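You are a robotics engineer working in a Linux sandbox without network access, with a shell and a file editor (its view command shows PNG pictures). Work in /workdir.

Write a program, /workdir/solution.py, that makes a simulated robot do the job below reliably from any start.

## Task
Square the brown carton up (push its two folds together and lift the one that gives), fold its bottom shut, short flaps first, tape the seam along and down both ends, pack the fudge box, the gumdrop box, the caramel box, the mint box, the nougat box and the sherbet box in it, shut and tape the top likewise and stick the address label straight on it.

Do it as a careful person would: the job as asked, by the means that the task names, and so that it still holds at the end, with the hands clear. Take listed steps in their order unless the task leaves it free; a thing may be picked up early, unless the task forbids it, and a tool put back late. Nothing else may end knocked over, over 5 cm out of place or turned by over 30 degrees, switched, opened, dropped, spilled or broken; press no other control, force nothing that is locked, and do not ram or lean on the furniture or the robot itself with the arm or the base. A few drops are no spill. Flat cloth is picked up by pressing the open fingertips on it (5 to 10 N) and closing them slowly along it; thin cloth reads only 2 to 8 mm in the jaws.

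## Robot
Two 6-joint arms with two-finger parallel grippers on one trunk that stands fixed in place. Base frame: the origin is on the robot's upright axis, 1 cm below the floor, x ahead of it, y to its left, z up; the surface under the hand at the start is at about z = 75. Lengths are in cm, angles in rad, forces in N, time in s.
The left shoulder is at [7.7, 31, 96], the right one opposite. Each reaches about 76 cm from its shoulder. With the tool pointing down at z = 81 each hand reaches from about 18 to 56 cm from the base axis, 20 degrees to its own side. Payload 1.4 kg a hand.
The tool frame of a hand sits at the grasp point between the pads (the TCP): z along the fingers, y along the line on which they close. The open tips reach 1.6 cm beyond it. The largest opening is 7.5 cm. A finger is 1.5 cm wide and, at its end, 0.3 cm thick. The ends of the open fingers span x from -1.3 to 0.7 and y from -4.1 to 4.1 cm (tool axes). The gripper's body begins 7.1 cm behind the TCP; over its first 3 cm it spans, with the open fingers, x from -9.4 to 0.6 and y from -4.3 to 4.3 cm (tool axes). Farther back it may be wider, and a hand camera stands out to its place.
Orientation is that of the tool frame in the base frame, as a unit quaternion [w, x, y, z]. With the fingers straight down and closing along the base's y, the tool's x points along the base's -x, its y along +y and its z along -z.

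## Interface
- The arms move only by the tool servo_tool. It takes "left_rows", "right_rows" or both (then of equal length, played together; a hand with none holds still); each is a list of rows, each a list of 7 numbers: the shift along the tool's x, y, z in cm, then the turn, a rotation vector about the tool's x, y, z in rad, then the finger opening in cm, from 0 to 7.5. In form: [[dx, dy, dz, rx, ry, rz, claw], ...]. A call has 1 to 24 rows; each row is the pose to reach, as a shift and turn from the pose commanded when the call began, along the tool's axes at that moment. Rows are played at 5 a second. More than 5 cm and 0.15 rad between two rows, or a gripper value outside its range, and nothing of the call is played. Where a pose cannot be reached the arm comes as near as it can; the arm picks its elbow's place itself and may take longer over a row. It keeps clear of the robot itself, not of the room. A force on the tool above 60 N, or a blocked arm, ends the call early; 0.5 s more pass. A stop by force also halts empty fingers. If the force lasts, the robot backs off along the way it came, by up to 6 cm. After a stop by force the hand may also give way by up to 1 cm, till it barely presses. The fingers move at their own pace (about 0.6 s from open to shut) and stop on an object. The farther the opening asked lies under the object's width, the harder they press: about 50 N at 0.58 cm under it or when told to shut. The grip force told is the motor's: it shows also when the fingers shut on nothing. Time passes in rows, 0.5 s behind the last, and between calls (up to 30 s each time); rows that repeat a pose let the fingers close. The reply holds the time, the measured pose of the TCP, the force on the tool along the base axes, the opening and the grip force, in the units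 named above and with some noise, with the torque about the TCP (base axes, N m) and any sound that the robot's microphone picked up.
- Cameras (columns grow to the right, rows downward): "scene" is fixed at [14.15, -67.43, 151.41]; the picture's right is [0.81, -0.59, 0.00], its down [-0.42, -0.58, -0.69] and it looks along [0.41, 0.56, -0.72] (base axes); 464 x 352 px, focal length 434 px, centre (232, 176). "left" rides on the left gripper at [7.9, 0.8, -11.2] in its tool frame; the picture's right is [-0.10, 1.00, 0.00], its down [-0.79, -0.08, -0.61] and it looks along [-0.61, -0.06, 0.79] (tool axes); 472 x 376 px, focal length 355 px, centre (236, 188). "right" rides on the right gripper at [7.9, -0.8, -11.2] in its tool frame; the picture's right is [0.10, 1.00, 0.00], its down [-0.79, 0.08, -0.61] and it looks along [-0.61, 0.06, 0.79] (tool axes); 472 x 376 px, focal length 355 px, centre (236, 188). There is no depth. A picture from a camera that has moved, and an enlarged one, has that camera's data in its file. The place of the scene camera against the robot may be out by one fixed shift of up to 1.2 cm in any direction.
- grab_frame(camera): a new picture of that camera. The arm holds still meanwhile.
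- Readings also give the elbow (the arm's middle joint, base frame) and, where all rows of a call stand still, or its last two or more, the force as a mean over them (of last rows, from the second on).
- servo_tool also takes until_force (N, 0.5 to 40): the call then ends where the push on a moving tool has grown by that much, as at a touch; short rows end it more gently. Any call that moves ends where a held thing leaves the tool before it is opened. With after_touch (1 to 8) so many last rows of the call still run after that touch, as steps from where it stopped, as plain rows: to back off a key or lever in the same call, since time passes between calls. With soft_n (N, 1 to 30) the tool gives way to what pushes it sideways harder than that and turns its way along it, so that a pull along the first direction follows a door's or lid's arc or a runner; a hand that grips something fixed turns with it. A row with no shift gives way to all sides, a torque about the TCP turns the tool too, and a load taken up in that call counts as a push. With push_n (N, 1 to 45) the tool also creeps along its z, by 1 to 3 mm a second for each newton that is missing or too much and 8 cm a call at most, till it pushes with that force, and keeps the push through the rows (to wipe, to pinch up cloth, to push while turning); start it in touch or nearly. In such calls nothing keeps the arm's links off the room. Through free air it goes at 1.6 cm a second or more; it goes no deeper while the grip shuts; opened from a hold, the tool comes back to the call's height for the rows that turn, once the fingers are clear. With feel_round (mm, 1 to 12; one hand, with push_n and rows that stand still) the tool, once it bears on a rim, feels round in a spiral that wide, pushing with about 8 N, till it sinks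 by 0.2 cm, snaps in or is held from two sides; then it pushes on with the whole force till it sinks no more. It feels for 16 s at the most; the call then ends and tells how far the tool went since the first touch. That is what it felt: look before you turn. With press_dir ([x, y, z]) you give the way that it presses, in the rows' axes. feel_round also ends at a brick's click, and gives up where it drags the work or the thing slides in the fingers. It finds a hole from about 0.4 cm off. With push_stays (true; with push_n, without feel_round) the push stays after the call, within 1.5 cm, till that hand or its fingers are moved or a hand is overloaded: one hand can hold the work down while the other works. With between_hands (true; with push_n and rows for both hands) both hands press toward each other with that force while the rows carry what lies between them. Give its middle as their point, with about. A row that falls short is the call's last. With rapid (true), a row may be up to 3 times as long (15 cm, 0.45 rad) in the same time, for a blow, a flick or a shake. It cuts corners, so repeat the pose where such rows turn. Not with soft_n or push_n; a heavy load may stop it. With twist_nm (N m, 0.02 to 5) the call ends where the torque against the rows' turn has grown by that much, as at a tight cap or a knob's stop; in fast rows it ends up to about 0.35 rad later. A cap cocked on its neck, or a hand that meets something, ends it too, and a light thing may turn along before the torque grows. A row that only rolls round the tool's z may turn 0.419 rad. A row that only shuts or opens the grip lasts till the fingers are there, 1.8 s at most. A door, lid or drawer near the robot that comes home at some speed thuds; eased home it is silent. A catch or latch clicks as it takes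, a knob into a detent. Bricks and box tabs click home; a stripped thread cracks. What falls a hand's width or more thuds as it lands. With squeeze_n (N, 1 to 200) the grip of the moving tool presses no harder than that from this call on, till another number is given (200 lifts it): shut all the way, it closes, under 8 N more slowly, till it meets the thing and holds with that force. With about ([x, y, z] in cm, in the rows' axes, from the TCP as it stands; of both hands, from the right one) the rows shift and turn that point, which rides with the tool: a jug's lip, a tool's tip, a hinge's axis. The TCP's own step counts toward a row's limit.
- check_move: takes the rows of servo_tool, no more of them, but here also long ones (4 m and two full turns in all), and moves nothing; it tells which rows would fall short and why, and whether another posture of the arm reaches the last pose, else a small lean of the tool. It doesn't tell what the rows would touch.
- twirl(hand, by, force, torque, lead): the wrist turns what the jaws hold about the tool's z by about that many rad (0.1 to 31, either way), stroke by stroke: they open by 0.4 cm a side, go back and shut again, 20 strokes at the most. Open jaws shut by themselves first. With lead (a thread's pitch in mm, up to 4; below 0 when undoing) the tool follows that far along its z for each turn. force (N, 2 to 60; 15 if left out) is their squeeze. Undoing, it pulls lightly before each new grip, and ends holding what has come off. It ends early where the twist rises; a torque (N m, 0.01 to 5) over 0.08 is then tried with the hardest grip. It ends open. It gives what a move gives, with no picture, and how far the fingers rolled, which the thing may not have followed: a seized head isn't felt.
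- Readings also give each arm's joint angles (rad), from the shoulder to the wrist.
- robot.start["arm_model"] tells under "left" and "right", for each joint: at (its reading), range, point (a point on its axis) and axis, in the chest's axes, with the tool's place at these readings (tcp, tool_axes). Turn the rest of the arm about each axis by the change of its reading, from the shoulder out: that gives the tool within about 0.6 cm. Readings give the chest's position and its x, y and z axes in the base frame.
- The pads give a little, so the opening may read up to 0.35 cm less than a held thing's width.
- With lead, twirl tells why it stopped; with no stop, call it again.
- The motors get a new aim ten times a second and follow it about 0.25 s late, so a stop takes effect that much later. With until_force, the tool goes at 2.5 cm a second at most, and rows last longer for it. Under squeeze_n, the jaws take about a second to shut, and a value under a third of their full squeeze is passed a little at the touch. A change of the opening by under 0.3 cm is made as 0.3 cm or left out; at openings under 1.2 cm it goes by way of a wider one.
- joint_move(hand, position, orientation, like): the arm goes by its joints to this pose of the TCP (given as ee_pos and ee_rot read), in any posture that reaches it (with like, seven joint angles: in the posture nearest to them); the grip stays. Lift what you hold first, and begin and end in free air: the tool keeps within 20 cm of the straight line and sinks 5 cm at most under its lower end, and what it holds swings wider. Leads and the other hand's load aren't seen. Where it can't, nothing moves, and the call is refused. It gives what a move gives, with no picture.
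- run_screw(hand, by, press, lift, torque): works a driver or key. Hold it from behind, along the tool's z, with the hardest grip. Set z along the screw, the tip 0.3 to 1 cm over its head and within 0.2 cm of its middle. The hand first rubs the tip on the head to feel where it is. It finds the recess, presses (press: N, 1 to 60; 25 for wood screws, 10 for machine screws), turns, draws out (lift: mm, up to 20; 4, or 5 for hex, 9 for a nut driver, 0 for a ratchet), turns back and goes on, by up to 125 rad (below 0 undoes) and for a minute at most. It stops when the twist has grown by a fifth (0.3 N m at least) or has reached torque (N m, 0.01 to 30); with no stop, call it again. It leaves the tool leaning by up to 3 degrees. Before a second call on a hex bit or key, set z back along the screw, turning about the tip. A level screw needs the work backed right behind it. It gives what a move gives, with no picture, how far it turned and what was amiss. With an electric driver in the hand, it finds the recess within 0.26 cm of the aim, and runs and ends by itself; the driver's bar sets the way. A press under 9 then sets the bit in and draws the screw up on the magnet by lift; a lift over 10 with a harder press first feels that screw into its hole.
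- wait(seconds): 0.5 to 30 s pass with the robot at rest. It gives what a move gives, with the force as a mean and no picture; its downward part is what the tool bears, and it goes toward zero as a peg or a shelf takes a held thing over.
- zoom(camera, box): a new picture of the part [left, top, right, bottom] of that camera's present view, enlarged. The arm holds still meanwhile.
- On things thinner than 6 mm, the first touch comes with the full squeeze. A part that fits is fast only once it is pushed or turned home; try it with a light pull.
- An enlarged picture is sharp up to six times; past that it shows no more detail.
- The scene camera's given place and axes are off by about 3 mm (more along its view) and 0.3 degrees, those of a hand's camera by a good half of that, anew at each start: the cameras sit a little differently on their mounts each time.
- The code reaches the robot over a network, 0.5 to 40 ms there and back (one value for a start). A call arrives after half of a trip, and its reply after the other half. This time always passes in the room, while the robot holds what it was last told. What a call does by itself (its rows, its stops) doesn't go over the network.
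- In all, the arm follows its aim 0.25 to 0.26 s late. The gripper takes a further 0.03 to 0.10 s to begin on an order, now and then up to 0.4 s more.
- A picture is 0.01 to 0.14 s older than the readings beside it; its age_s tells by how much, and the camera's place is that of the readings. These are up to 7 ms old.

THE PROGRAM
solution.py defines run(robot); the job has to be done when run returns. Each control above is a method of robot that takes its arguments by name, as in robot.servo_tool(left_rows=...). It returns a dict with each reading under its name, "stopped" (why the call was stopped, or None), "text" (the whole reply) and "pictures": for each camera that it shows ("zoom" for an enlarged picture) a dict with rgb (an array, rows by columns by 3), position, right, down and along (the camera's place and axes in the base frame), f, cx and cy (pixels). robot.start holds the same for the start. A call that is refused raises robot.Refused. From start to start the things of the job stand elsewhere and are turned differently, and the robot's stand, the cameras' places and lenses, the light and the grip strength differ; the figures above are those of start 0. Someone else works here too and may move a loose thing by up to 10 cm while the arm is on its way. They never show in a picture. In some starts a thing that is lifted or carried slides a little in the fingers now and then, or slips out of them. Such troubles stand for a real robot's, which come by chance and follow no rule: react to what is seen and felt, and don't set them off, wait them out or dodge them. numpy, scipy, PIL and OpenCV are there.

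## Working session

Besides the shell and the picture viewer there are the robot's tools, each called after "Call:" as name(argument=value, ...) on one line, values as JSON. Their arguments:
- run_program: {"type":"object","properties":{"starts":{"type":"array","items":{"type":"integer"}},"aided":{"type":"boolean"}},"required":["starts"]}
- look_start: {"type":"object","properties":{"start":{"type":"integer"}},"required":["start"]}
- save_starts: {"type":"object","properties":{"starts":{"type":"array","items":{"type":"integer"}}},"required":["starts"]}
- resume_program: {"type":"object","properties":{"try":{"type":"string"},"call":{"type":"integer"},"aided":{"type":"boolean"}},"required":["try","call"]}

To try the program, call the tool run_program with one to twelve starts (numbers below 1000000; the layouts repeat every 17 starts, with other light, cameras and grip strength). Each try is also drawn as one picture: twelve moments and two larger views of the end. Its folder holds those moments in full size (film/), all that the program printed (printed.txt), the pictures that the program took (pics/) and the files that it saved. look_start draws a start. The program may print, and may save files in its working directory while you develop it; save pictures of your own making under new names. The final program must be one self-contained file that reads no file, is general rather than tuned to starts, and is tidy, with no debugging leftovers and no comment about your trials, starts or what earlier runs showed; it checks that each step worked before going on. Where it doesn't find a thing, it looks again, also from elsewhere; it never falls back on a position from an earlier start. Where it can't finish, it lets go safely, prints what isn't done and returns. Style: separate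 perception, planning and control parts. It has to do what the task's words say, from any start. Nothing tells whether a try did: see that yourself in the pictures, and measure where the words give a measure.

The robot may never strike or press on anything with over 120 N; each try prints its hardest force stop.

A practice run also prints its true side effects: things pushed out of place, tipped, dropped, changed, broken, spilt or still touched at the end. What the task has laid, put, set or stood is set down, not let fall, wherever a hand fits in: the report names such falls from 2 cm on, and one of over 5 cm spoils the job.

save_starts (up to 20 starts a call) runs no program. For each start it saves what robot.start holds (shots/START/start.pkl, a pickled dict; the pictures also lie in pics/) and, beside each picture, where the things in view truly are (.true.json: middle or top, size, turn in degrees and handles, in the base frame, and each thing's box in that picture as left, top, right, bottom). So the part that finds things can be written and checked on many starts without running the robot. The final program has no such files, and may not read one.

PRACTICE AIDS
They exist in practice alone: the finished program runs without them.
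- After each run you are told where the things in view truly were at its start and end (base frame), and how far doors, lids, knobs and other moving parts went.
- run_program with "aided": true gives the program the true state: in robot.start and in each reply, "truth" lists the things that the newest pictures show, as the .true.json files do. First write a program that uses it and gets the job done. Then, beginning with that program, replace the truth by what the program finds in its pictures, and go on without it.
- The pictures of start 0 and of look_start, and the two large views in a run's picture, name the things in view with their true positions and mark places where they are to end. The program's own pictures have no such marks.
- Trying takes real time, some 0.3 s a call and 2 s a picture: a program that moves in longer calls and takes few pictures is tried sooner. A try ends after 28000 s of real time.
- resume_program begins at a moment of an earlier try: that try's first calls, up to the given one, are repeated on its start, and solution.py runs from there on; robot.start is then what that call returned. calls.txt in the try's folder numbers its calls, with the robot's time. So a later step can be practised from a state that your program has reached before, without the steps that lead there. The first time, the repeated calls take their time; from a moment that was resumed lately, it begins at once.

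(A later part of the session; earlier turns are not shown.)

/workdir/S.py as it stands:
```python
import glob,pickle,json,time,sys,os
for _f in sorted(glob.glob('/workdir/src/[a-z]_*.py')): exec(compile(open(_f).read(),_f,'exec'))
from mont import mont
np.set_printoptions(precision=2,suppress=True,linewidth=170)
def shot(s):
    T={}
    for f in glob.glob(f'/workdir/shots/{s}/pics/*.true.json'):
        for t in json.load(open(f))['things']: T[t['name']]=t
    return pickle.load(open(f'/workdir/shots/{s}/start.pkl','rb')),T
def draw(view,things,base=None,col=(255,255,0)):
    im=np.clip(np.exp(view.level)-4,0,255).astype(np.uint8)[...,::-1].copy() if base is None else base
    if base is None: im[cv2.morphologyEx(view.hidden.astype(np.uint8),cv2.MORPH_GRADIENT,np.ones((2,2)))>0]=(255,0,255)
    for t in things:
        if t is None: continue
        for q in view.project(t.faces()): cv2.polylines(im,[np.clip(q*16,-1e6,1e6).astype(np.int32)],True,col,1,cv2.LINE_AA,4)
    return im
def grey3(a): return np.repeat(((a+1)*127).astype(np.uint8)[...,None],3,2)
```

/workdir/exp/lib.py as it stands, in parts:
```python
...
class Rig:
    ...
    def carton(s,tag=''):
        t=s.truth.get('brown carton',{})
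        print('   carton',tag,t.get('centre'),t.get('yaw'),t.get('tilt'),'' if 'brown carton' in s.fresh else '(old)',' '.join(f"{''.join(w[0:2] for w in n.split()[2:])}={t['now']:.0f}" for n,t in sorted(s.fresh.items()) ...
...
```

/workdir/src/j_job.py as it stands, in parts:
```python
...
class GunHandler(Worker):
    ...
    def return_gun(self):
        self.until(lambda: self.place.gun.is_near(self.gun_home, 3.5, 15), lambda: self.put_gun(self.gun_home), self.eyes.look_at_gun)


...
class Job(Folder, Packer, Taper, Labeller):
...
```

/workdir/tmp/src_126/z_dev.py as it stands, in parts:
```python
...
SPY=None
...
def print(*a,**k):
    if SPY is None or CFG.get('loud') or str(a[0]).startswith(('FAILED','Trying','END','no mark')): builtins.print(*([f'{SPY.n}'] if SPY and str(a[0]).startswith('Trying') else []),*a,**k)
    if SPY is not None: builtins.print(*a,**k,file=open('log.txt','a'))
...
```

```bash
cd /workdir && export PYTHONPATH=$PYTHONPATH:.:tmp OMP_NUM_THREADS=1 OPENBLAS_NUM_THREADS=1 && grep -n "own_frame" -B2 -A3 src/c_things.py | head -20; cat > tmp/x8.py <<'EOF'
_pn=Job.press_near_flap
def _near(s):
    k=int(abs(s.place.board.x if hasattr(s.place.board,'x') else s.spot.x)*1000)%4 if SPY is not None else 0
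    if k==0 or (k==1 and not s.place.carton.other_end_shut):
        s.slips['carton',s.place.carton.other_end_shut]=1; print('FORCED prop')
    return _pn(s)
Job.press_near_flap=_near
EOF
./build tmp/x8.py; (timeout 250 python dry.py 3 7 2>&1 | tail -8) & (timeout 250 python dry.py 14 2 2>&1 | tail -8); wait
```

```text
196-                      [19.2, 4.9, 0, 3.4], [19.2, 0, 0, 3.4], [25, -1.5, 0, 3], [28.6, -2, 0, 2.7]])
197-
198:    own_frame = property(lambda self: self.frame @ shift(z=self.HALF_WIDTH))
199-    footing = WEIGHT_AT, 6
200-
201-    def push_spots(self):
--
206-
207-    def blocks(self):
208:        return [Block(self.own_frame @ shift(6.2, 0, -0.7), vec(6.2, 1.1, 1.9)),
209:                Block(self.own_frame @ shift(19.2, 2.3), vec(5.3, 5.5, 2.9)),
210:                Block(self.own_frame @ shift(27.5, -1.5), vec(3.2, 3.1, 2.9))]
211-
212-    def faces(self):
213-        """The red parts: the handle and the hub of the roll."""
214:        hub = self.own_frame[..., None, :, :] @ pose(self.ROLL + 2.5 * UP) @ rot_z(np.arange(0, 180, 30))
215-        return np.concatenate([self.blocks()[0].faces(), apply(hub, rectangle(7.4, 2))], -3)
216-
217-
3 (42,-6,-40) 16s real; FAILED fold the long bottom flaps Trouble('it did not work in several tries') until:43 < shape:371 < fold_long_flap:796 < fold_long_bottom_flaps:839 < one:39
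7 (42,-6,-41) 20s real; FAILED fold the long bottom flaps Trouble('it did not work in several tries') until:43 < shape:371 < fold_long_flap:796 < fold_long_bottom_flaps:839 < one:39
14 (44,-11,-42) 22s real; FAILED fold the long bottom flaps Trouble('it did not work in several tries') until:43 < shape:371 < fold_long_flap:796 < fold_long_bottom_flaps:839 < one:39
2 (40,-6,-42) 19s real; FAILED fold the long bottom flaps Trouble('it did not work in several tries') until:43 < shape:371 < fold_long_flap:796 < fold_long_bottom_flaps:839 < one:39
```

```bash
cd /workdir && export PYTHONPATH=$PYTHONPATH:.:tmp OMP_NUM_THREADS=1 OPENBLAS_NUM_THREADS=1 && sed -i 's/is_near(self.gun_home, 3.5, 15)/is_near(self.gun_home, 2.7, 8)/' src/j_job.py && cat build; cat dry.py | head -30; tail -8 tmp/dry_more.py
```

```text
#!/bin/bash
# ./build [final | extra files]
cd /workdir
if [ "$1" = final ]; then cat src/[a-y]_*.py > solution.py; else cat src/[a-z]_*.py "$@" > solution.py; fi
echo "$@" > tmp/extras; python3 -m py_compile solution.py
"""kinematic dry run with perfect perception: dry.py [layouts] (from=step)"""
from tmp.g2 import *
import S, traceback
from fake import Fake
from multiprocessing import Pool
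S.lag=S.dbg=S.tc=S.tips=lambda *a,**k:""; OUT=[]; S.print=lambda *a,**k:OUT.append(' '.join(map(str,a))) if str(a[0]).startswith(('Trying','!')) else None
class V:
    def __init__(s,F): s.frame=F
Eyes.view=lambda s,cam,box=None:V(s.hands.tool(cam)@hand_camera(cam))
Eyes.still_there=lambda *a:True
def lac(s,hands=HANDS,**k):
    c=s.place.carton; v=[]
    for h in hands:
        if not s.hands.busy(h) and s.hands.load[h] is None: v+=s.glance(h,c.faces().reshape(-1,3).mean(0),(36,52),v) or OUT.append('noview') or []
    return c
Eyes.look_at_carton=lac; Eyes.look_at_rolled_carton=lambda s,c:None
def lf(s,thing,find,hands,height):
    v=[]
    for h in hands: v+=s.glance(h,thing.faces().reshape(-1,3).mean(0),np.add((18,30),height),v,steepness=30) or s.glance(h,thing.faces().reshape(-1,3).mean(0),np.add((28,45),height),v,steepness=30)
    if not v: OUT.append('noview '+type(thing).__name__)
    return thing
Eyes.look_for=lf
Eyes.close_up=lambda *a:None
S.find_laid_label=lambda e,v:e if len(v)>1 else OUT.append('noview laid') or e
S.tape_depths=lambda c,v:np.ones(1) if len(v)>2 else OUT.append('noview tape') or np.ones(1)
exec(open('/workdir/tmp/dry_more.py').read())
_op=Hands.opening
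def opening(s,h):
    fr=sys._getframe(1); n=fr.f_code.co_name
    return fr.f_locals['box'].size[1] if 'box' in fr.f_locals else 2.1 if 'gun' in n else .3 if n=='pinch' else _op(s,h)
def _gg(s,h,w,*a,**k): s.grip(**{h:float(np.mean(w))}); return True
Hands.grip_gently=_gg
def _lr(s,g):
    if not s.glance("left",apply(s.hands.tool("right")@inverse(g),Gun.ROLLER-2*X),(26,40),[],0,s.place.carton.way(-1,0,.2)): OUT.append("noview roller")
    return np.zeros(3)
Eyes.look_at_roller=_lr
Hands.squeeze=lambda s,h:4.
Hands.limit_squeeze=lambda s,h:None
```

```bash
cd /workdir && export PYTHONPATH=$PYTHONPATH:.:tmp OMP_NUM_THREADS=1 OPENBLAS_NUM_THREADS=1 && cat >> tmp/dry_more.py <<'EOF'
def _fs(s,h):
    import os
    if os.environ.get('PROP'): s.slips['carton',s.place.carton.other_end_shut]=1
    return True
Job.feel_shut=_fs
_pp=S.plan_prop
def _pp2(*a):
    try: r=_pp(*a); OUT.append('prop+'); return r
    except NoWay: OUT.append('prop-'); raise
S.plan_prop=_pp2
EOF
./build tmp/x8.py; PROP=1 timeout 450 python dry.py 3 7 14 2 11 8 2>&1 | tail -8
```

```text
3 (42,-6,-40) 18s real; prop+
7 (42,-6,-41) 21s real; prop+
14 (44,-11,-42) 19s real; prop+
2 (40,-6,-42) 21s real; prop+
11 (41,-6,-41) 21s real; prop+
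8 (42,-6,-41) 20s real; prop+
```

Call:
run_program(starts=[241,243,244,245,246,247,248,249,250,251,252,253], aided=true)

```text
start 241: the program ran to its end; ended at 2449 s after 1400 calls; force stops 0; side effects: none; picture: runs/130_start241/film.png
truly, at the start (base frame, cm): brown carton middle [49.7, 18.0, 75.0], turned -86.0 degrees; fudge box middle [40.7, 34.8, 76.5], turned 86.0 degrees; brown carton inside top [45.2, 17.6, 83.7], turned -86.0 degrees; gumdrop box middle [27.9, 14.9, 76.2], turned -171.0 degrees; caramel box middle [46.1, 46.8, 76.4], turned -153.0 degrees; mint box middle [56.2, 37.7, 75.9], turned 46.0 degrees; nougat box middle [30.0, 36.3, 76.2], turned -84.0 degrees; sherbet box middle [57.1, 48.2, 76.3], turned -173.0 degrees; address label middle [69.7, -22.1, 82.3], turned -104.0 degrees; brown carton back bottom flap middle [41.6, 0.3, 76.0], turned to 0.0 degrees (shut 90.0, open 0.0); brown carton right bottom flap middle [42.2, -3.1, 75.3], turned to -0.0 degrees (shut 90.0, open 0.0); brown carton front bottom flap middle [40.3, 17.3, 75.0], turned to 0.0 degrees (shut 90.0, open 0.0); brown carton left bottom flap middle [40.4, 20.8, 75.7], turned to 0.0 degrees (shut 90.0, open 0.0); brown carton back wall middle [50.9, 1.0, 76.0], turned to 178.0 degrees (shut 90.0, open 0.0); brown carton left wall middle [49.4, 21.5, 75.7], turned to 2.0 degrees (shut 90.0, open 0.0); brown carton back top flap middle [60.3, 1.7, 76.0], turned to 0.0 degrees (shut 90.0, open 0.0)
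truly, at the end (base frame, cm): brown carton middle [47.7, -2.9, 80.0], turned -47.0 degrees; address label middle [44.1, -7.1, 85.3], turned -138.0 degrees
truly, parts that move: brown carton back bottom flap turns from 90 (shut) to 0 (open) degrees: 0 at the start, -23.4 to 90.4 on the way, 90 at the end; brown carton right bottom flap turns from 90 (shut) to 0 (open) degrees: -0 at the start, -0.1 to 157 on the way, 89.7 at the end; brown carton front bottom flap turns from 90 (shut) to 0 (open) degrees: 0 at the start, -21 to 90.5 on the way, 90 at the end; brown carton left bottom flap turns from 90 (shut) to 0 (open) degrees: 0 at the start, -0.4 to 164 on the way, 89.7 at the end; brown carton back wall turns from 90 (shut) to 0 (open) degrees: 178 at the start, 45 to 178 on the way, 91.2 at the end; brown carton left wall turns from 90 (shut) to 0 (open) degrees: 2 at the start, 2 to 134.6 on the way, 88.8 at the end; brown carton back top flap turns from 90 (shut) to 0 (open) degrees: 0 at the start, -2.6 to 90.3 on the way, 90.1 at the end; brown carton left top flap turns from 90 (shut) to 0 (open) degrees: 0 at the start, -33.9 to 138.5 on the way, 89.9 at the end
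393 Trying again: the flap was out of reach
509 Trying again: the tape gun does not hang as it should
779 Trying again: the caramel box has been moved
1254 Trying again: there is no way to bring the label onto the carton
END  T(41.8,-8.9,-47) t0 c89 bt90 ft90 lt90 rt90 label [0.5 3.2 5.3] -0.7 [85.3, 85.3] gun (array([0.4, 0.5, 0. ]), 0.0)

start 243: the program ran to its end; ended at 2168 s after 1211 calls; force stops 0; side effects: none; picture: runs/130_start243/film.png
truly, at the start (base frame, cm): brown carton middle [40.7, -2.2, 73.2], turned -99.0 degrees; fudge box middle [30.1, 22.2, 74.8], turned -6.0 degrees; brown carton inside top [36.3, -1.5, 81.9], turned -99.0 degrees; gumdrop box middle [50.8, 30.2, 74.5], turned 107.0 degrees; caramel box middle [59.4, 40.2, 74.7], turned -50.0 degrees; mint box middle [41.8, 18.7, 74.2], turned 125.0 degrees; nougat box middle [55.7, 12.1, 74.5], turned -103.0 degrees; sherbet box middle [64.7, 26.7, 74.6], turned -10.0 degrees; address label middle [59.1, -38.4, 80.5], turned -84.0 degrees; brown carton front bottom flap middle [31.4, -0.7, 73.2], turned to 0.0 degrees (shut 90.0, open 0.0); brown carton left bottom flap middle [32.4, 2.7, 73.9], turned to 0.0 degrees (shut 90.0, open 0.0); brown carton back bottom flap middle [28.7, -17.5, 74.2], turned to 0.0 degrees (shut 90.0, open 0.0); brown carton left wall middle [41.3, 1.3, 73.9], turned to 2.0 degrees (shut 90.0, open 0.0); brown carton back wall middle [37.9, -19.0, 74.2], turned to 178.0 degrees (shut 90.0, open 0.0); brown carton front top flap middle [49.9, -3.7, 73.2], turned to 0.0 degrees (shut 90.0, open 0.0); brown carton left top flap middle [50.1, -0.2, 73.9], turned to 0.0 degrees (shut 90.0, open 0.0)
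truly, at the end (base frame, cm): brown carton middle [52.7, 0.6, 78.3], turned -34.0 degrees; address label middle [45.6, -10.1, 83.5], turned 56.0 degrees
truly, parts that move: brown carton front bottom flap turns from 90 (shut) to 0 (open) degrees: 0 at the start, -3.2 to 90.4 on the way, 90 at the end; brown carton left bottom flap turns from 90 (shut) to 0 (open) degrees: 0 at the start, -1 to 155.3 on the way, 89.7 at the end; brown carton back bottom flap turns from 90 (shut) to 0 (open) degrees: 0 at the start, -22.6 to 90.4 on the way, 90 at the end; brown carton left wall turns from 90 (shut) to 0 (open) degrees: 2 at the start, 2 to 108.6 on the way, 89.9 at the end; brown carton back wall turns from 90 (shut) to 0 (open) degrees: 178 at the start, 45 to 178 on the way, 90.1 at the end; brown carton front top flap turns from 90 (shut) to 0 (open) degrees: 0 at the start, -21.4 to 90.3 on the way, 89.6 at the end; brown carton left top flap turns from 90 (shut) to 0 (open) degrees: 0 at the start, -34 to 135.3 on the way, 90 at the end; brown carton back top flap turns from 90 (shut) to 0 (open) degrees: 0 at the start, -19.6 to 90.3 on the way, 90.3 at the end
126 Trying again: a move was cut short (stopped in row 14 (left hand): the held thing left the tool; the commanded pose is now the measured one)
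END  T(48.0,-6.3,-35) t0 c90 bt90 ft90 lt90 rt90 label [ 0.2 -4.2  5.3] 0.4 [83.5, 83.5] gun (array([0.3, 0. , 0. ]), 0.0)

start 244: the program ran to its end; ended at 2295 s after 1319 calls; force stops 0; side effects: none; picture: runs/130_start244/film.png
truly, at the start (base frame, cm): fudge box middle [27.3, 17.7, 75.6], turned -115.0 degrees; brown carton inside top [41.0, -2.8, 82.8], turned -111.0 degrees; gumdrop box middle [29.5, 27.8, 75.3], turned -112.0 degrees; caramel box middle [41.0, 22.1, 75.5], turned -98.0 degrees; mint box middle [63.0, 19.7, 75.0], turned -176.0 degrees; nougat box middle [50.8, 17.8, 75.3], turned -84.0 degrees; sherbet box middle [41.2, 35.2, 75.4], turned 2.0 degrees; address label middle [64.1, -36.0, 81.5], turned -113.0 degrees; brown carton back bottom flap middle [30.4, -16.9, 75.1], turned to 0.0 degrees (shut 90.0, open 0.0); brown carton left bottom flap middle [38.0, 2.1, 74.8], turned to 0.0 degrees (shut 90.0, open 0.0); brown carton front bottom flap middle [36.4, -1.0, 74.2], turned to 0.0 degrees (shut 90.0, open 0.0); brown carton back wall middle [39.2, -20.3, 75.1], turned to 178.0 degrees (shut 90.0, open 0.0); brown carton left wall middle [46.4, -1.1, 74.8], turned to 2.0 degrees (shut 90.0, open 0.0); brown carton back top flap middle [47.9, -23.6, 75.1], turned to 0.0 degrees (shut 90.0, open 0.0); brown carton left top flap middle [54.8, -4.3, 74.8], turned to 0.0 degrees (shut 90.0, open 0.0); brown carton front top flap middle [54.0, -7.7, 74.2], turned to 0.0 degrees (shut 90.0, open 0.0)
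truly, at the end (base frame, cm): brown carton middle [51.1, 0.3, 79.2], turned -41.0 degrees; address label middle [43.2, -9.8, 84.5], turned -131.0 degrees
truly, parts that move: brown carton back bottom flap turns from 90 (shut) to 0 (open) degrees: 0 at the start, -22.9 to 90.5 on the way, 90 at the end; brown carton left bottom flap turns from 90 (shut) to 0 (open) degrees: 0 at the start, -0.1 to 161.8 on the way, 89.7 at the end; brown carton front bottom flap turns from 90 (shut) to 0 (open) degrees: 0 at the start, -4.3 to 90.5 on the way, 90 at the end; brown carton back wall turns from 90 (shut) to 0 (open) degrees: 178 at the start, 45 to 178 on the way, 91.3 at the end; brown carton left wall turns from 90 (shut) to 0 (open) degrees: 2 at the start, 2 to 107 on the way, 88.7 at the end; brown carton back top flap turns from 90 (shut) to 0 (open) degrees: 0 at the start, -1.7 to 90.3 on the way, 90.3 at the end; brown carton left top flap turns from 90 (shut) to 0 (open) degrees: 0 at the start, -34.6 to 160.3 on the way, 96.2 at the end; brown carton front top flap turns from 90 (shut) to 0 (open) degrees: 0 at the start, -19.1 to 90.4 on the way, 89.6 at the end
167 Trying again: something lies where the fudge box is to go
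227 Trying again: the caramel box has been moved
END  T(45.8,-5.7,-41) t0 c89 bt90 ft90 lt96 label [ 0.5 -4.1  5.3] 0.1 [84.4, 84.5] gun (array([ 1.2, -0.2,  0. ]), 3.0)

start 245: the program ran to its end; ended at 2420 s after 1394 calls; force stops 0; side effects: none; picture: runs/130_start245/film.png
truly, at the start (base frame, cm): brown carton middle [28.9, -15.3, 74.8], turned -89.0 degrees; fudge box middle [22.8, 5.4, 76.4], turned -159.0 degrees; brown carton inside top [24.5, -15.4, 83.5], turned -89.0 degrees; gumdrop box middle [23.9, 26.9, 76.1], turned 160.0 degrees; caramel box middle [33.2, 12.0, 76.3], turned 81.0 degrees; mint box middle [51.0, -12.5, 75.8], turned 180.0 degrees; nougat box middle [58.4, 13.0, 76.1], turned 2.0 degrees; sherbet box middle [39.7, 26.7, 76.2], turned 22.0 degrees; address label middle [49.4, -45.4, 82.2], turned -94.0 degrees; brown carton front top flap middle [38.3, -15.2, 74.8], turned to 0.0 degrees (shut 90.0, open 0.0); brown carton back wall middle [29.2, -32.3, 75.8], turned to 178.0 degrees (shut 90.0, open 0.0); brown carton back top flap middle [38.6, -32.2, 75.8], turned to 0.0 degrees (shut 90.0, open 0.0); brown carton left wall middle [28.9, -11.8, 75.5], turned to 2.0 degrees (shut 90.0, open 0.0); brown carton left top flap middle [37.9, -11.7, 75.5], turned to 0.0 degrees (shut 90.0, open 0.0); brown carton back bottom flap middle [19.8, -32.5, 75.8], turned to 0.0 degrees (shut 90.0, open 0.0); brown carton left bottom flap middle [19.9, -12.0, 75.5], turned to 0.0 degrees (shut 90.0, open 0.0)
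truly, at the end (base frame, cm): brown carton middle [46.3, -5.8, 79.9], turned -44.0 degrees; address label middle [43.7, -9.8, 85.1], turned 45.0 degrees
truly, parts that move: brown carton front top flap turns from 90 (shut) to 0 (open) degrees: 0 at the start, -19.4 to 90.4 on the way, 90 at the end; brown carton back wall turns from 90 (shut) to 0 (open) degrees: 178 at the start, 45 to 178 on the way, 91.2 at the end; brown carton back top flap turns from 90 (shut) to 0 (open) degrees: 0 at the start, -1.2 to 90.3 on the way, 90 at the end; brown carton left wall turns from 90 (shut) to 0 (open) degrees: 2 at the start, 2 to 107.4 on the way, 88.8 at the end; brown carton left top flap turns from 90 (shut) to 0 (open) degrees: 0 at the start, -32.8 to 158.8 on the way, 95 at the end; brown carton back bottom flap turns from 90 (shut) to 0 (open) degrees: 0 at the start, -20.8 to 90.6 on the way, 90 at the end; brown carton left bottom flap turns from 90 (shut) to 0 (open) degrees: 0 at the start, 0 to 160.7 on the way, 89.7 at the end; brown carton right bottom flap turns from 90 (shut) to 0 (open) degrees: -0 at the start, -0.4 to 158.9 on the way, 89.7 at the end
264 Trying again: a move was cut short (stopped in row 6 (left hand): the held thing left the tool; the commanded pose is now the measured one)
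1243 Trying again: there is no way to bring the label onto the carton
END  T(40.9,-12.2,-43) t0 c89 bt90 ft90 lt95 rt90 label [0.7 4.  5.2] -1.4 [85.1, 85.2] gun (array([ 1.2, -0.3,  0. ]), -1.0)

start 246: the program ran to its end; ended at 2096 s after 1315 calls; force stops 0; side effects: none; picture: runs/130_start246/film.png
truly, at the start (base frame, cm): brown carton middle [37.6, -18.5, 75.0], turned -105.0 degrees; fudge box middle [23.4, 3.3, 76.7], turned 134.0 degrees; brown carton inside top [33.3, -17.4, 83.7], turned -105.0 degrees; gumdrop box middle [29.7, 22.9, 76.4], turned -74.0 degrees; caramel box middle [46.5, 6.9, 76.6], turned 166.0 degrees; mint box middle [59.2, -0.8, 76.0], turned 99.0 degrees; nougat box middle [60.5, -10.2, 76.4], turned -6.0 degrees; sherbet box middle [32.9, 12.5, 76.5], turned 89.0 degrees; address label middle [58.2, -50.6, 82.4], turned -132.0 degrees; brown carton front bottom flap middle [28.5, -16.1, 75.0], turned to 0.0 degrees (shut 90.0, open 0.0); brown carton back wall middle [33.1, -34.9, 76.0], turned to 178.0 degrees (shut 90.0, open 0.0); brown carton back bottom flap middle [24.1, -32.5, 76.0], turned to 0.0 degrees (shut 90.0, open 0.0); brown carton left wall middle [38.5, -15.1, 75.7], turned to 2.0 degrees (shut 90.0, open 0.0); brown carton left bottom flap middle [29.8, -12.8, 75.7], turned to 0.0 degrees (shut 90.0, open 0.0); brown carton right wall middle [32.2, -38.3, 75.3], turned to 2.0 degrees (shut 90.0, open 0.0); brown carton front top flap middle [46.6, -21.0, 75.0], turned to 0.0 degrees (shut 90.0, open 0.0)
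truly, at the end (base frame, cm): brown carton middle [48.9, 0.6, 80.1], turned -41.0 degrees; address label middle [46.3, -4.0, 85.3], turned -131.0 degrees; label feeder middle [60.2, -52.3, 78.6], turned -132.0 degrees; brown carton right top flap middle [49.3, -11.3, 84.8], turned to 90.0 degrees (shut 90.0, open 0.0); brown carton back top flap middle [40.6, -9.5, 85.1], turned to 90.2 degrees (shut 90.0, open 0.0); brown carton right wall middle [52.6, -14.1, 80.1], turned to 89.0 degrees (shut 90.0, open 0.0); brown carton back wall middle [37.8, -12.8, 80.1], turned to 91.0 degrees (shut 90.0, open 0.0)
truly, parts that move: brown carton front bottom flap turns from 90 (shut) to 0 (open) degrees: 0 at the start, -6.7 to 90.6 on the way, 90 at the end; brown carton back wall turns from 90 (shut) to 0 (open) degrees: 178 at the start, 45 to 178 on the way, 91 at the end; brown carton back bottom flap turns from 90 (shut) to 0 (open) degrees: 0 at the start, -21.4 to 90.5 on the way, 90 at the end; brown carton left wall turns from 90 (shut) to 0 (open) degrees: 2 at the start, 2 to 107.8 on the way, 89 at the end; brown carton left bottom flap turns from 90 (shut) to 0 (open) degrees: 0 at the start, -0.9 to 163.4 on the way, 89.7 at the end; brown carton right wall turns from 90 (shut) to 0 (open) degrees: 2 at the start, 2 to 135 on the way, 89 at the end; brown carton front top flap turns from 90 (shut) to 0 (open) degrees: 0 at the start, -14.5 to 90.4 on the way, 90.2 at the end; brown carton right bottom flap turns from 90 (shut) to 0 (open) degrees: -0 at the start, -0.1 to 157.2 on the way, 89.7 at the end
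1257 Trying again: a goal is out of the left arm's reach
1285 Trying again: the label is not to be seen
1310 Trying again: the label is not to be seen
FAILED stick the label on 1314 Trouble('the label is not to be seen') look_for:2337 < look_at_label:2397 < g:3665 < g:3699 < stick_label:3516

start 247: the program ran to its end; ended at 2351 s after 1360 calls; force stops 0; side effects: none; picture: runs/130_start247/film.png
truly, at the start (base frame, cm): brown carton middle [47.4, -7.9, 73.6], turned -95.0 degrees; fudge box middle [37.1, 10.5, 75.2], turned 0.0 degrees; brown carton inside top [43.0, -7.5, 82.3], turned -95.0 degrees; gumdrop box middle [39.6, 21.1, 74.9], turned -3.0 degrees; caramel box middle [49.8, 20.9, 75.1], turned 105.0 degrees; mint box middle [71.9, 11.1, 74.6], turned -58.0 degrees; nougat box middle [51.1, 11.0, 74.9], turned 88.0 degrees; sherbet box middle [52.2, 33.8, 75.0], turned -160.0 degrees; address label middle [70.2, -36.0, 81.0], turned -91.0 degrees; brown carton back bottom flap middle [36.6, -24.0, 74.6], turned to 0.0 degrees (shut 90.0, open 0.0); brown carton front bottom flap middle [38.1, -7.1, 73.6], turned to 0.0 degrees (shut 90.0, open 0.0); brown carton back wall middle [46.0, -24.8, 74.6], turned to 178.0 degrees (shut 90.0, open 0.0); brown carton left bottom flap middle [38.8, -3.6, 74.3], turned to 0.0 degrees (shut 90.0, open 0.0); brown carton left wall middle [47.7, -4.4, 74.3], turned to 2.0 degrees (shut 90.0, open 0.0); brown carton back top flap middle [55.3, -25.6, 74.6], turned to 0.0 degrees (shut 90.0, open 0.0); brown carton front top flap middle [56.8, -8.7, 73.6], turned to 0.0 degrees (shut 90.0, open 0.0)
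truly, at the end (base frame, cm): brown carton middle [51.9, 1.3, 78.7], turned -37.0 degrees; address label middle [49.5, -2.8, 84.0], turned -127.0 degrees
truly, parts that move: brown carton back bottom flap turns from 90 (shut) to 0 (open) degrees: 0 at the start, -19.2 to 90.6 on the way, 90 at the end; brown carton front bottom flap turns from 90 (shut) to 0 (open) degrees: 0 at the start, -20 to 90.5 on the way, 90 at the end; brown carton back wall turns from 90 (shut) to 0 (open) degrees: 178 at the start, 45 to 178 on the way, 91 at the end; brown carton left bottom flap turns from 90 (shut) to 0 (open) degrees: 0 at the start, -0.6 to 159.6 on the way, 89.7 at the end; brown carton left wall turns from 90 (shut) to 0 (open) degrees: 2 at the start, 2 to 135 on the way, 89 at the end; brown carton back top flap turns from 90 (shut) to 0 (open) degrees: 0 at the start, -28.2 to 90.3 on the way, 90 at the end; brown carton front top flap turns from 90 (shut) to 0 (open) degrees: 0 at the start, -28 to 90.4 on the way, 90 at the end; brown carton left top flap turns from 90 (shut) to 0 (open) degrees: 0 at the start, -34.8 to 159.6 on the way, 95.5 at the end
END  T(46.6,-5.2,-37) t0 c89 bt90 ft90 lt96 rt90 label [0.5 3.9 5.3] 0.5 [83.9, 84.0] gun (array([-0.4,  0.1,  0. ]), 1.0)

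start 248: the program ran to its end; ended at 2465 s after 1428 calls; force stops 0; side effects: none; picture: runs/130_start248/film.png
truly, at the start (base frame, cm): brown carton middle [49.7, -12.1, 75.1], turned -115.0 degrees; fudge box middle [37.3, 8.0, 76.7], turned 7.0 degrees; brown carton inside top [45.6, -10.2, 83.8], turned -115.0 degrees; gumdrop box middle [36.5, 21.6, 76.4], turned 91.0 degrees; caramel box middle [63.6, 17.1, 76.6], turned -15.0 degrees; mint box middle [58.9, 7.8, 76.1], turned 107.0 degrees; nougat box middle [70.7, -17.5, 76.4], turned -102.0 degrees; sherbet box middle [52.7, 21.5, 76.5], turned -107.0 degrees; address label middle [70.2, -50.8, 82.5], turned -69.0 degrees; brown carton back bottom flap middle [33.9, -23.5, 76.1], turned to 0.0 degrees (shut 90.0, open 0.0); brown carton front bottom flap middle [41.2, -8.1, 75.1], turned to 0.0 degrees (shut 90.0, open 0.0); brown carton right bottom flap middle [32.8, -26.9, 75.4], turned to -0.0 degrees (shut 90.0, open 0.0); brown carton left bottom flap middle [43.0, -5.1, 75.8], turned to 0.0 degrees (shut 90.0, open 0.0); brown carton back wall middle [42.4, -27.5, 76.1], turned to 178.0 degrees (shut 90.0, open 0.0); brown carton right wall middle [40.9, -30.7, 75.4], turned to 2.0 degrees (shut 90.0, open 0.0); brown carton left wall middle [51.1, -9.0, 75.8], turned to 2.0 degrees (shut 90.0, open 0.0)
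truly, at the end (base frame, cm): brown carton middle [51.3, 0.9, 80.2], turned -35.0 degrees; address label middle [44.5, -9.8, 85.4], turned 56.0 degrees
truly, parts that move: brown carton back bottom flap turns from 90 (shut) to 0 (open) degrees: 0 at the start, -19.4 to 90.6 on the way, 90 at the end; brown carton front bottom flap turns from 90 (shut) to 0 (open) degrees: 0 at the start, -5.1 to 90.5 on the way, 90 at the end; brown carton right bottom flap turns from 90 (shut) to 0 (open) degrees: -0 at the start, -0.1 to 158.5 on the way, 89.7 at the end; brown carton left bottom flap turns from 90 (shut) to 0 (open) degrees: 0 at the start, -0.3 to 160.3 on the way, 89.7 at the end; brown carton back wall turns from 90 (shut) to 0 (open) degrees: 178 at the start, 45 to 178 on the way, 91.2 at the end; brown carton right wall turns from 90 (shut) to 0 (open) degrees: 2 at the start, 2 to 135 on the way, 88.8 at the end; brown carton left wall turns from 90 (shut) to 0 (open) degrees: 2 at the start, 2 to 107.8 on the way, 88.8 at the end; brown carton left top flap turns from 90 (shut) to 0 (open) degrees: 0 at the start, -34.1 to 153.7 on the way, 91.8 at the end
315 Trying again: something lies where the nougat box is to go
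923 Trying again: the mint box has been moved
END  T(46.6,-6.1,-35) t0 c89 bt90 ft90 lt92 rt90 label [ 0.3 -4.   5.2] 0.8 [85.4, 85.5] gun (array([0.2, 0.1, 0. ]), 0.0)

start 249: the program ran to its end; ended at 2541 s after 1446 calls; force stops 0; side effects: none; picture: runs/130_start249/film.png
truly, at the start (base frame, cm): brown carton middle [30.4, -11.6, 74.4], turned -94.0 degrees; fudge box middle [28.5, 24.2, 75.8], turned 90.0 degrees; brown carton inside top [25.9, -11.3, 83.1], turned -94.0 degrees; gumdrop box middle [47.1, 22.3, 75.6], turned -13.0 degrees; caramel box middle [51.7, -19.5, 75.7], turned 85.0 degrees; mint box middle [56.7, 6.0, 75.3], turned -159.0 degrees; nougat box middle [55.8, 17.9, 75.6], turned 116.0 degrees; sherbet box middle [56.7, -3.8, 75.6], turned -142.0 degrees; address label middle [45.9, -48.3, 81.7], turned -94.0 degrees; brown carton back wall middle [29.2, -28.6, 75.4], turned to 178.0 degrees (shut 90.0, open 0.0); brown carton left wall middle [30.6, -8.1, 75.1], turned to 2.0 degrees (shut 90.0, open 0.0); brown carton front bottom flap middle [21.0, -11.0, 74.4], turned to 0.0 degrees (shut 90.0, open 0.0); brown carton back bottom flap middle [19.9, -27.9, 75.4], turned to 0.0 degrees (shut 90.0, open 0.0); brown carton left bottom flap middle [21.6, -7.5, 75.1], turned to 0.0 degrees (shut 90.0, open 0.0); brown carton front top flap middle [39.7, -12.3, 74.4], turned to 0.0 degrees (shut 90.0, open 0.0); brown carton back top flap middle [38.6, -29.2, 75.4], turned to 0.0 degrees (shut 90.0, open 0.0)
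truly, at the end (base frame, cm): brown carton middle [51.0, -7.3, 79.5], turned -43.0 degrees; address label middle [48.1, -10.5, 84.7], turned 49.0 degrees
truly, parts that move: brown carton back wall turns from 90 (shut) to 0 (open) degrees: 178 at the start, 45 to 178 on the way, 91.6 at the end; brown carton left wall turns from 90 (shut) to 0 (open) degrees: 2 at the start, 2 to 133.8 on the way, 88.4 at the end; brown carton front bottom flap turns from 90 (shut) to 0 (open) degrees: 0 at the start, -2.9 to 90.3 on the way, 90 at the end; brown carton back bottom flap turns from 90 (shut) to 0 (open) degrees: 0 at the start, -25.7 to 90.4 on the way, 90 at the end; brown carton left bottom flap turns from 90 (shut) to 0 (open) degrees: 0 at the start, -0.6 to 154 on the way, 89.7 at the end; brown carton front top flap turns from 90 (shut) to 0 (open) degrees: 0 at the start, -14.1 to 90.3 on the way, 90.1 at the end; brown carton back top flap turns from 90 (shut) to 0 (open) degrees: 0 at the start, 0 to 90.3 on the way, 90.1 at the end; brown carton right bottom flap turns from 90 (shut) to 0 (open) degrees: -0 at the start, -0 to 156.9 on the way, 89.7 at the end
END  T(44.6,-13.9,-43) t0 c88 bt90 ft90 lt90 rt90 label [-0.2  4.4  5.3] 2.0 [84.7, 84.8] gun (array([ 0.6, -0.1,  0. ]), 3.0)

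start 250: the program ran to its end; ended at 2556 s after 1497 calls; force stops 0; side effects: none; picture: runs/130_start250/film.png
truly, at the start (base frame, cm): brown carton middle [34.1, -14.7, 74.4], turned -96.0 degrees; fudge box middle [34.0, 10.4, 75.9], turned 105.0 degrees; brown carton inside top [29.7, -14.2, 83.1], turned -96.0 degrees; gumdrop box middle [49.0, 21.6, 75.6], turned -122.0 degrees; caramel box middle [59.3, -8.4, 75.8], turned -159.0 degrees; mint box middle [60.1, 9.9, 75.3], turned -52.0 degrees; nougat box middle [27.5, 20.9, 75.6], turned 156.0 degrees; sherbet box middle [51.2, 4.9, 75.7], turned 179.0 degrees; address label middle [48.0, -51.9, 81.7], turned -96.0 degrees; brown carton back wall middle [32.2, -31.5, 75.4], turned to 178.0 degrees (shut 90.0, open 0.0); brown carton back top flap middle [41.5, -32.6, 75.4], turned to 0.0 degrees (shut 90.0, open 0.0); brown carton back bottom flap middle [22.9, -30.5, 75.4], turned to 0.0 degrees (shut 90.0, open 0.0); brown carton left wall middle [34.5, -11.2, 75.1], turned to 2.0 degrees (shut 90.0, open 0.0); brown carton front top flap middle [43.5, -15.7, 74.4], turned to 0.0 degrees (shut 90.0, open 0.0); brown carton front bottom flap middle [24.8, -13.6, 74.4], turned to 0.0 degrees (shut 90.0, open 0.0); brown carton left top flap middle [43.5, -12.2, 75.1], turned to 0.0 degrees (shut 90.0, open 0.0)
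truly, at the end (base frame, cm): brown carton middle [48.3, -2.3, 79.4], turned -37.0 degrees; sherbet box middle [53.5, 18.6, 75.7], turned 177.0 degrees; address label middle [41.0, -12.5, 84.7], turned 54.0 degrees
truly, parts that move: brown carton back wall turns from 90 (shut) to 0 (open) degrees: 178 at the start, 45 to 178 on the way, 91.1 at the end; brown carton back top flap turns from 90 (shut) to 0 (open) degrees: 0 at the start, -19.7 to 90.3 on the way, 90.3 at the end; brown carton back bottom flap turns from 90 (shut) to 0 (open) degrees: 0 at the start, -22.6 to 90.4 on the way, 90 at the end; brown carton left wall turns from 90 (shut) to 0 (open) degrees: 2 at the start, 2 to 108.7 on the way, 88.9 at the end; brown carton front top flap turns from 90 (shut) to 0 (open) degrees: 0 at the start, -19.3 to 90.3 on the way, 89.7 at the end; brown carton front bottom flap turns from 90 (shut) to 0 (open) degrees: 0 at the start, -3.3 to 90.5 on the way, 90 at the end; brown carton left top flap turns from 90 (shut) to 0 (open) degrees: 0 at the start, -33.7 to 149.9 on the way, 90 at the end; brown carton left bottom flap turns from 90 (shut) to 0 (open) degrees: 0 at the start, -0.4 to 159.4 on the way, 89.7 at the end
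252 Trying again: a finger has come down on the sherbet box
786 Trying again: a finger has come down on the gumdrop box
802 Trying again: a finger has come down on the gumdrop box
818 Trying again: a finger has come down on the gumdrop box
834 Trying again: a finger has come down on the gumdrop box
850 Trying again: a finger has come down on the gumdrop box
871 Trying again: a finger has come down on the gumdrop box
939 Trying again: the caramel box has been moved
1014 Trying again: the box is not to be seen
1029 Trying again: the box is not to be seen
END  T(43.6,-9.4,-38) t0 c89 bt90 ft90 lt90 rt90 label [ 0.3 -3.8  5.3] 1.3 [84.6, 84.7] gun (array([0.4, 0.4, 0. ]), 0.0)

start 251: the program ran to its end; ended at 2174 s after 1221 calls; force stops 0; side effects: none; picture: runs/130_start251/film.png
truly, at the start (base frame, cm): brown carton middle [40.6, -4.5, 73.3], turned -95.0 degrees; fudge box middle [58.2, 25.0, 74.7], turned 73.0 degrees; brown carton inside top [36.2, -4.1, 81.9], turned -95.0 degrees; gumdrop box middle [30.4, 27.7, 74.4], turned 49.0 degrees; caramel box middle [35.7, 16.3, 74.6], turned -63.0 degrees; mint box middle [46.1, 28.1, 74.2], turned 93.0 degrees; nougat box middle [65.1, 12.2, 74.4], turned 136.0 degrees; sherbet box middle [58.8, -7.6, 74.5], turned -169.0 degrees; address label middle [55.5, -41.4, 80.6], turned -95.0 degrees; red tape gun middle [38.4, -53.0, 76.0], turned 5.0 degrees; brown carton left bottom flap middle [32.0, -0.2, 74.0], turned to 0.0 degrees (shut 90.0, open 0.0); brown carton left wall middle [40.9, -1.0, 74.0], turned to 2.0 degrees (shut 90.0, open 0.0); brown carton front bottom flap middle [31.3, -3.7, 73.3], turned to 0.0 degrees (shut 90.0, open 0.0); brown carton left top flap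 middle [49.9, -1.7, 74.0], turned to 0.0 degrees (shut 90.0, open 0.0); brown carton right bottom flap middle [29.9, -24.1, 73.6], turned to -0.0 degrees (shut 90.0, open 0.0); brown carton right wall middle [38.9, -24.9, 73.6], turned to 2.0 degrees (shut 90.0, open 0.0)
truly, at the end (base frame, cm): brown carton middle [51.0, -0.3, 78.3], turned -41.0 degrees; address label middle [43.2, -9.9, 83.6], turned 51.0 degrees
truly, parts that move: brown carton left bottom flap turns from 90 (shut) to 0 (open) degrees: 0 at the start, -0.3 to 159.5 on the way, 89.7 at the end; brown carton left wall turns from 90 (shut) to 0 (open) degrees: 2 at the start, 2 to 109.4 on the way, 88.9 at the end; brown carton front bottom flap turns from 90 (shut) to 0 (open) degrees: 0 at the start, -3.3 to 90.5 on the way, 90 at the end; brown carton left top flap turns from 90 (shut) to 0 (open) degrees: 0 at the start, -34.9 to 156.2 on the way, 93.4 at the end; brown carton right bottom flap turns from 90 (shut) to 0 (open) degrees: -0 at the start, -0.1 to 158.1 on the way, 89.7 at the end; brown carton right wall turns from 90 (shut) to 0 (open) degrees: 2 at the start, 2 to 135 on the way, 88.9 at the end; brown carton back bottom flap turns from 90 (shut) to 0 (open) degrees: 0 at the start, -22.7 to 90.6 on the way, 90 at the end; brown carton back wall turns from 90 (shut) to 0 (open) degrees: 178 at the start, 45 to 178 on the way, 91.1 at the end
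END  T(45.9,-6.5,-41) t0 c89 bt90 ft90 lt93 label [ 0.2 -3.7  5.3] 1.7 [83.5, 83.7] gun (array([-0.1,  0.3,  0. ]), -1.0)

start 252: the program ran to its end; ended at 2290 s after 1266 calls; force stops 0; side effects: none; picture: runs/130_start252/film.png
truly, at the start (base frame, cm): brown carton middle [48.8, -2.9, 74.6], turned -87.0 degrees; fudge box middle [53.2, 22.4, 76.0], turned -127.0 degrees; brown carton inside top [44.4, -3.1, 83.3], turned -87.0 degrees; gumdrop box middle [42.6, 36.7, 75.8], turned -137.0 degrees; caramel box middle [61.4, 36.7, 76.0], turned -79.0 degrees; mint box middle [39.3, 25.2, 75.5], turned -94.0 degrees; nougat box middle [67.9, 14.8, 75.8], turned -3.0 degrees; sherbet box middle [72.3, 2.1, 75.9], turned -174.0 degrees; address label middle [68.4, -37.6, 82.0], turned -87.0 degrees; brown carton front bottom flap middle [39.4, -3.3, 74.6], turned to 0.0 degrees (shut 90.0, open 0.0); brown carton left bottom flap middle [39.7, 0.2, 75.3], turned to 0.0 degrees (shut 90.0, open 0.0); brown carton back bottom flap middle [40.2, -20.3, 75.6], turned to 0.0 degrees (shut 90.0, open 0.0); brown carton right bottom flap middle [40.8, -23.8, 74.9], turned to -0.0 degrees (shut 90.0, open 0.0); brown carton left wall middle [48.7, 0.6, 75.3], turned to 2.0 degrees (shut 90.0, open 0.0); brown carton back wall middle [49.6, -19.9, 75.6], turned to 178.0 degrees (shut 90.0, open 0.0); brown carton right wall middle [49.7, -23.4, 74.9], turned to 2.0 degrees (shut 90.0, open 0.0)
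truly, at the end (base frame, cm): brown carton middle [51.9, -3.5, 79.7], turned -36.0 degrees; address label middle [45.5, -14.1, 85.0], turned 55.0 degrees
truly, parts that move: brown carton front bottom flap turns from 90 (shut) to 0 (open) degrees: 0 at the start, -3.5 to 90.4 on the way, 90 at the end; brown carton left bottom flap turns from 90 (shut) to 0 (open) degrees: 0 at the start, -0.6 to 158.5 on the way, 89.7 at the end; brown carton back bottom flap turns from 90 (shut) to 0 (open) degrees: 0 at the start, -20.3 to 90.5 on the way, 90 at the end; brown carton right bottom flap turns from 90 (shut) to 0 (open) degrees: -0 at the start, -0 to 158.1 on the way, 89.7 at the end; brown carton left wall turns from 90 (shut) to 0 (open) degrees: 2 at the start, 2 to 110.1 on the way, 88.7 at the end; brown carton back wall turns from 90 (shut) to 0 (open) degrees: 178 at the start, 45 to 178 on the way, 91.3 at the end; brown carton right wall turns from 90 (shut) to 0 (open) degrees: 2 at the start, 2 to 135 on the way, 88.7 at the end; brown carton left top flap turns from 90 (shut) to 0 (open) degrees: 0 at the start, -43.8 to 159.1 on the way, 94.9 at the end
1021 Trying again: a move was cut short (stopped in row 14 (right hand): the held thing left the tool; the commanded pose is now the measured one)
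END  T(47.3,-10.2,-37) t0 c89 bt90 ft90 lt95 rt90 label [ 0.9 -3.7  5.3] 1.2 [84.9, 85.0] gun (array([0.2, 0.2, 0. ]), 3.0)

start 253: the program ran to its end; ended at 1994 s after 1105 calls; force stops 0; side effects: none; picture: runs/130_start253/film.png
truly, at the start (base frame, cm): brown carton middle [33.2, 3.5, 74.8], turned -82.0 degrees; fudge box middle [32.3, 29.4, 76.3], turned -21.0 degrees; brown carton inside top [28.8, 2.9, 83.4], turned -82.0 degrees; gumdrop box middle [52.6, 30.8, 76.0], turned 96.0 degrees; caramel box middle [68.1, 30.2, 76.2], turned -135.0 degrees; mint box middle [42.2, 23.6, 75.7], turned -89.0 degrees; nougat box middle [39.2, 41.5, 76.0], turned 2.0 degrees; sherbet box middle [62.8, -7.2, 76.1], turned -81.0 degrees; address label middle [59.9, -27.1, 82.1], turned -75.0 degrees; brown carton front bottom flap middle [23.9, 2.2, 74.8], turned to 0.0 degrees (shut 90.0, open 0.0); brown carton left bottom flap middle [23.8, 5.7, 75.4], turned to 0.0 degrees (shut 90.0, open 0.0); brown carton back bottom flap middle [26.3, -14.7, 75.7], turned to 0.0 degrees (shut 90.0, open 0.0); brown carton left wall middle [32.7, 7.0, 75.4], turned to 2.0 degrees (shut 90.0, open 0.0); brown carton back wall middle [35.6, -13.3, 75.7], turned to 178.0 degrees (shut 90.0, open 0.0); brown carton front top flap middle [42.5, 4.8, 74.8], turned to 0.0 degrees (shut 90.0, open 0.0); brown carton left top flap middle [41.6, 8.2, 75.4], turned to 0.0 degrees (shut 90.0, open 0.0)
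truly, at the end (base frame, cm): brown carton middle [48.8, 3.9, 79.8], turned -36.0 degrees; address label middle [42.1, -6.5, 85.1], turned -126.0 degrees
truly, parts that move: brown carton front bottom flap turns from 90 (shut) to 0 (open) degrees: 0 at the start, -3.3 to 90.5 on the way, 90 at the end; brown carton left bottom flap turns from 90 (shut) to 0 (open) degrees: 0 at the start, -0.4 to 159.2 on the way, 89.7 at the end; brown carton back bottom flap turns from 90 (shut) to 0 (open) degrees: 0 at the start, -21.2 to 90.4 on the way, 90 at the end; brown carton left wall turns from 90 (shut) to 0 (open) degrees: 2 at the start, 2 to 107.9 on the way, 88.7 at the end; brown carton back wall turns from 90 (shut) to 0 (open) degrees: 178 at the start, 45 to 178 on the way, 91.3 at the end; brown carton front top flap turns from 90 (shut) to 0 (open) degrees: 0 at the start, -18.6 to 90.3 on the way, 89.7 at the end; brown carton left top flap turns from 90 (shut) to 0 (open) degrees: 0 at the start, -34.6 to 155.2 on the way, 92.9 at the end; brown carton back top flap turns from 90 (shut) to 0 (open) degrees: 0 at the start, -3 to 90.3 on the way, 90.2 at the end
END  T(43.7,-3.6,-36) t0 c89 bt90 ft90 lt93 label [ 0.4 -3.7  5.3] -0.3 [85.0, 85.1] gun (array([-0.5,  0.1,  0. ]), 1.0)
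```

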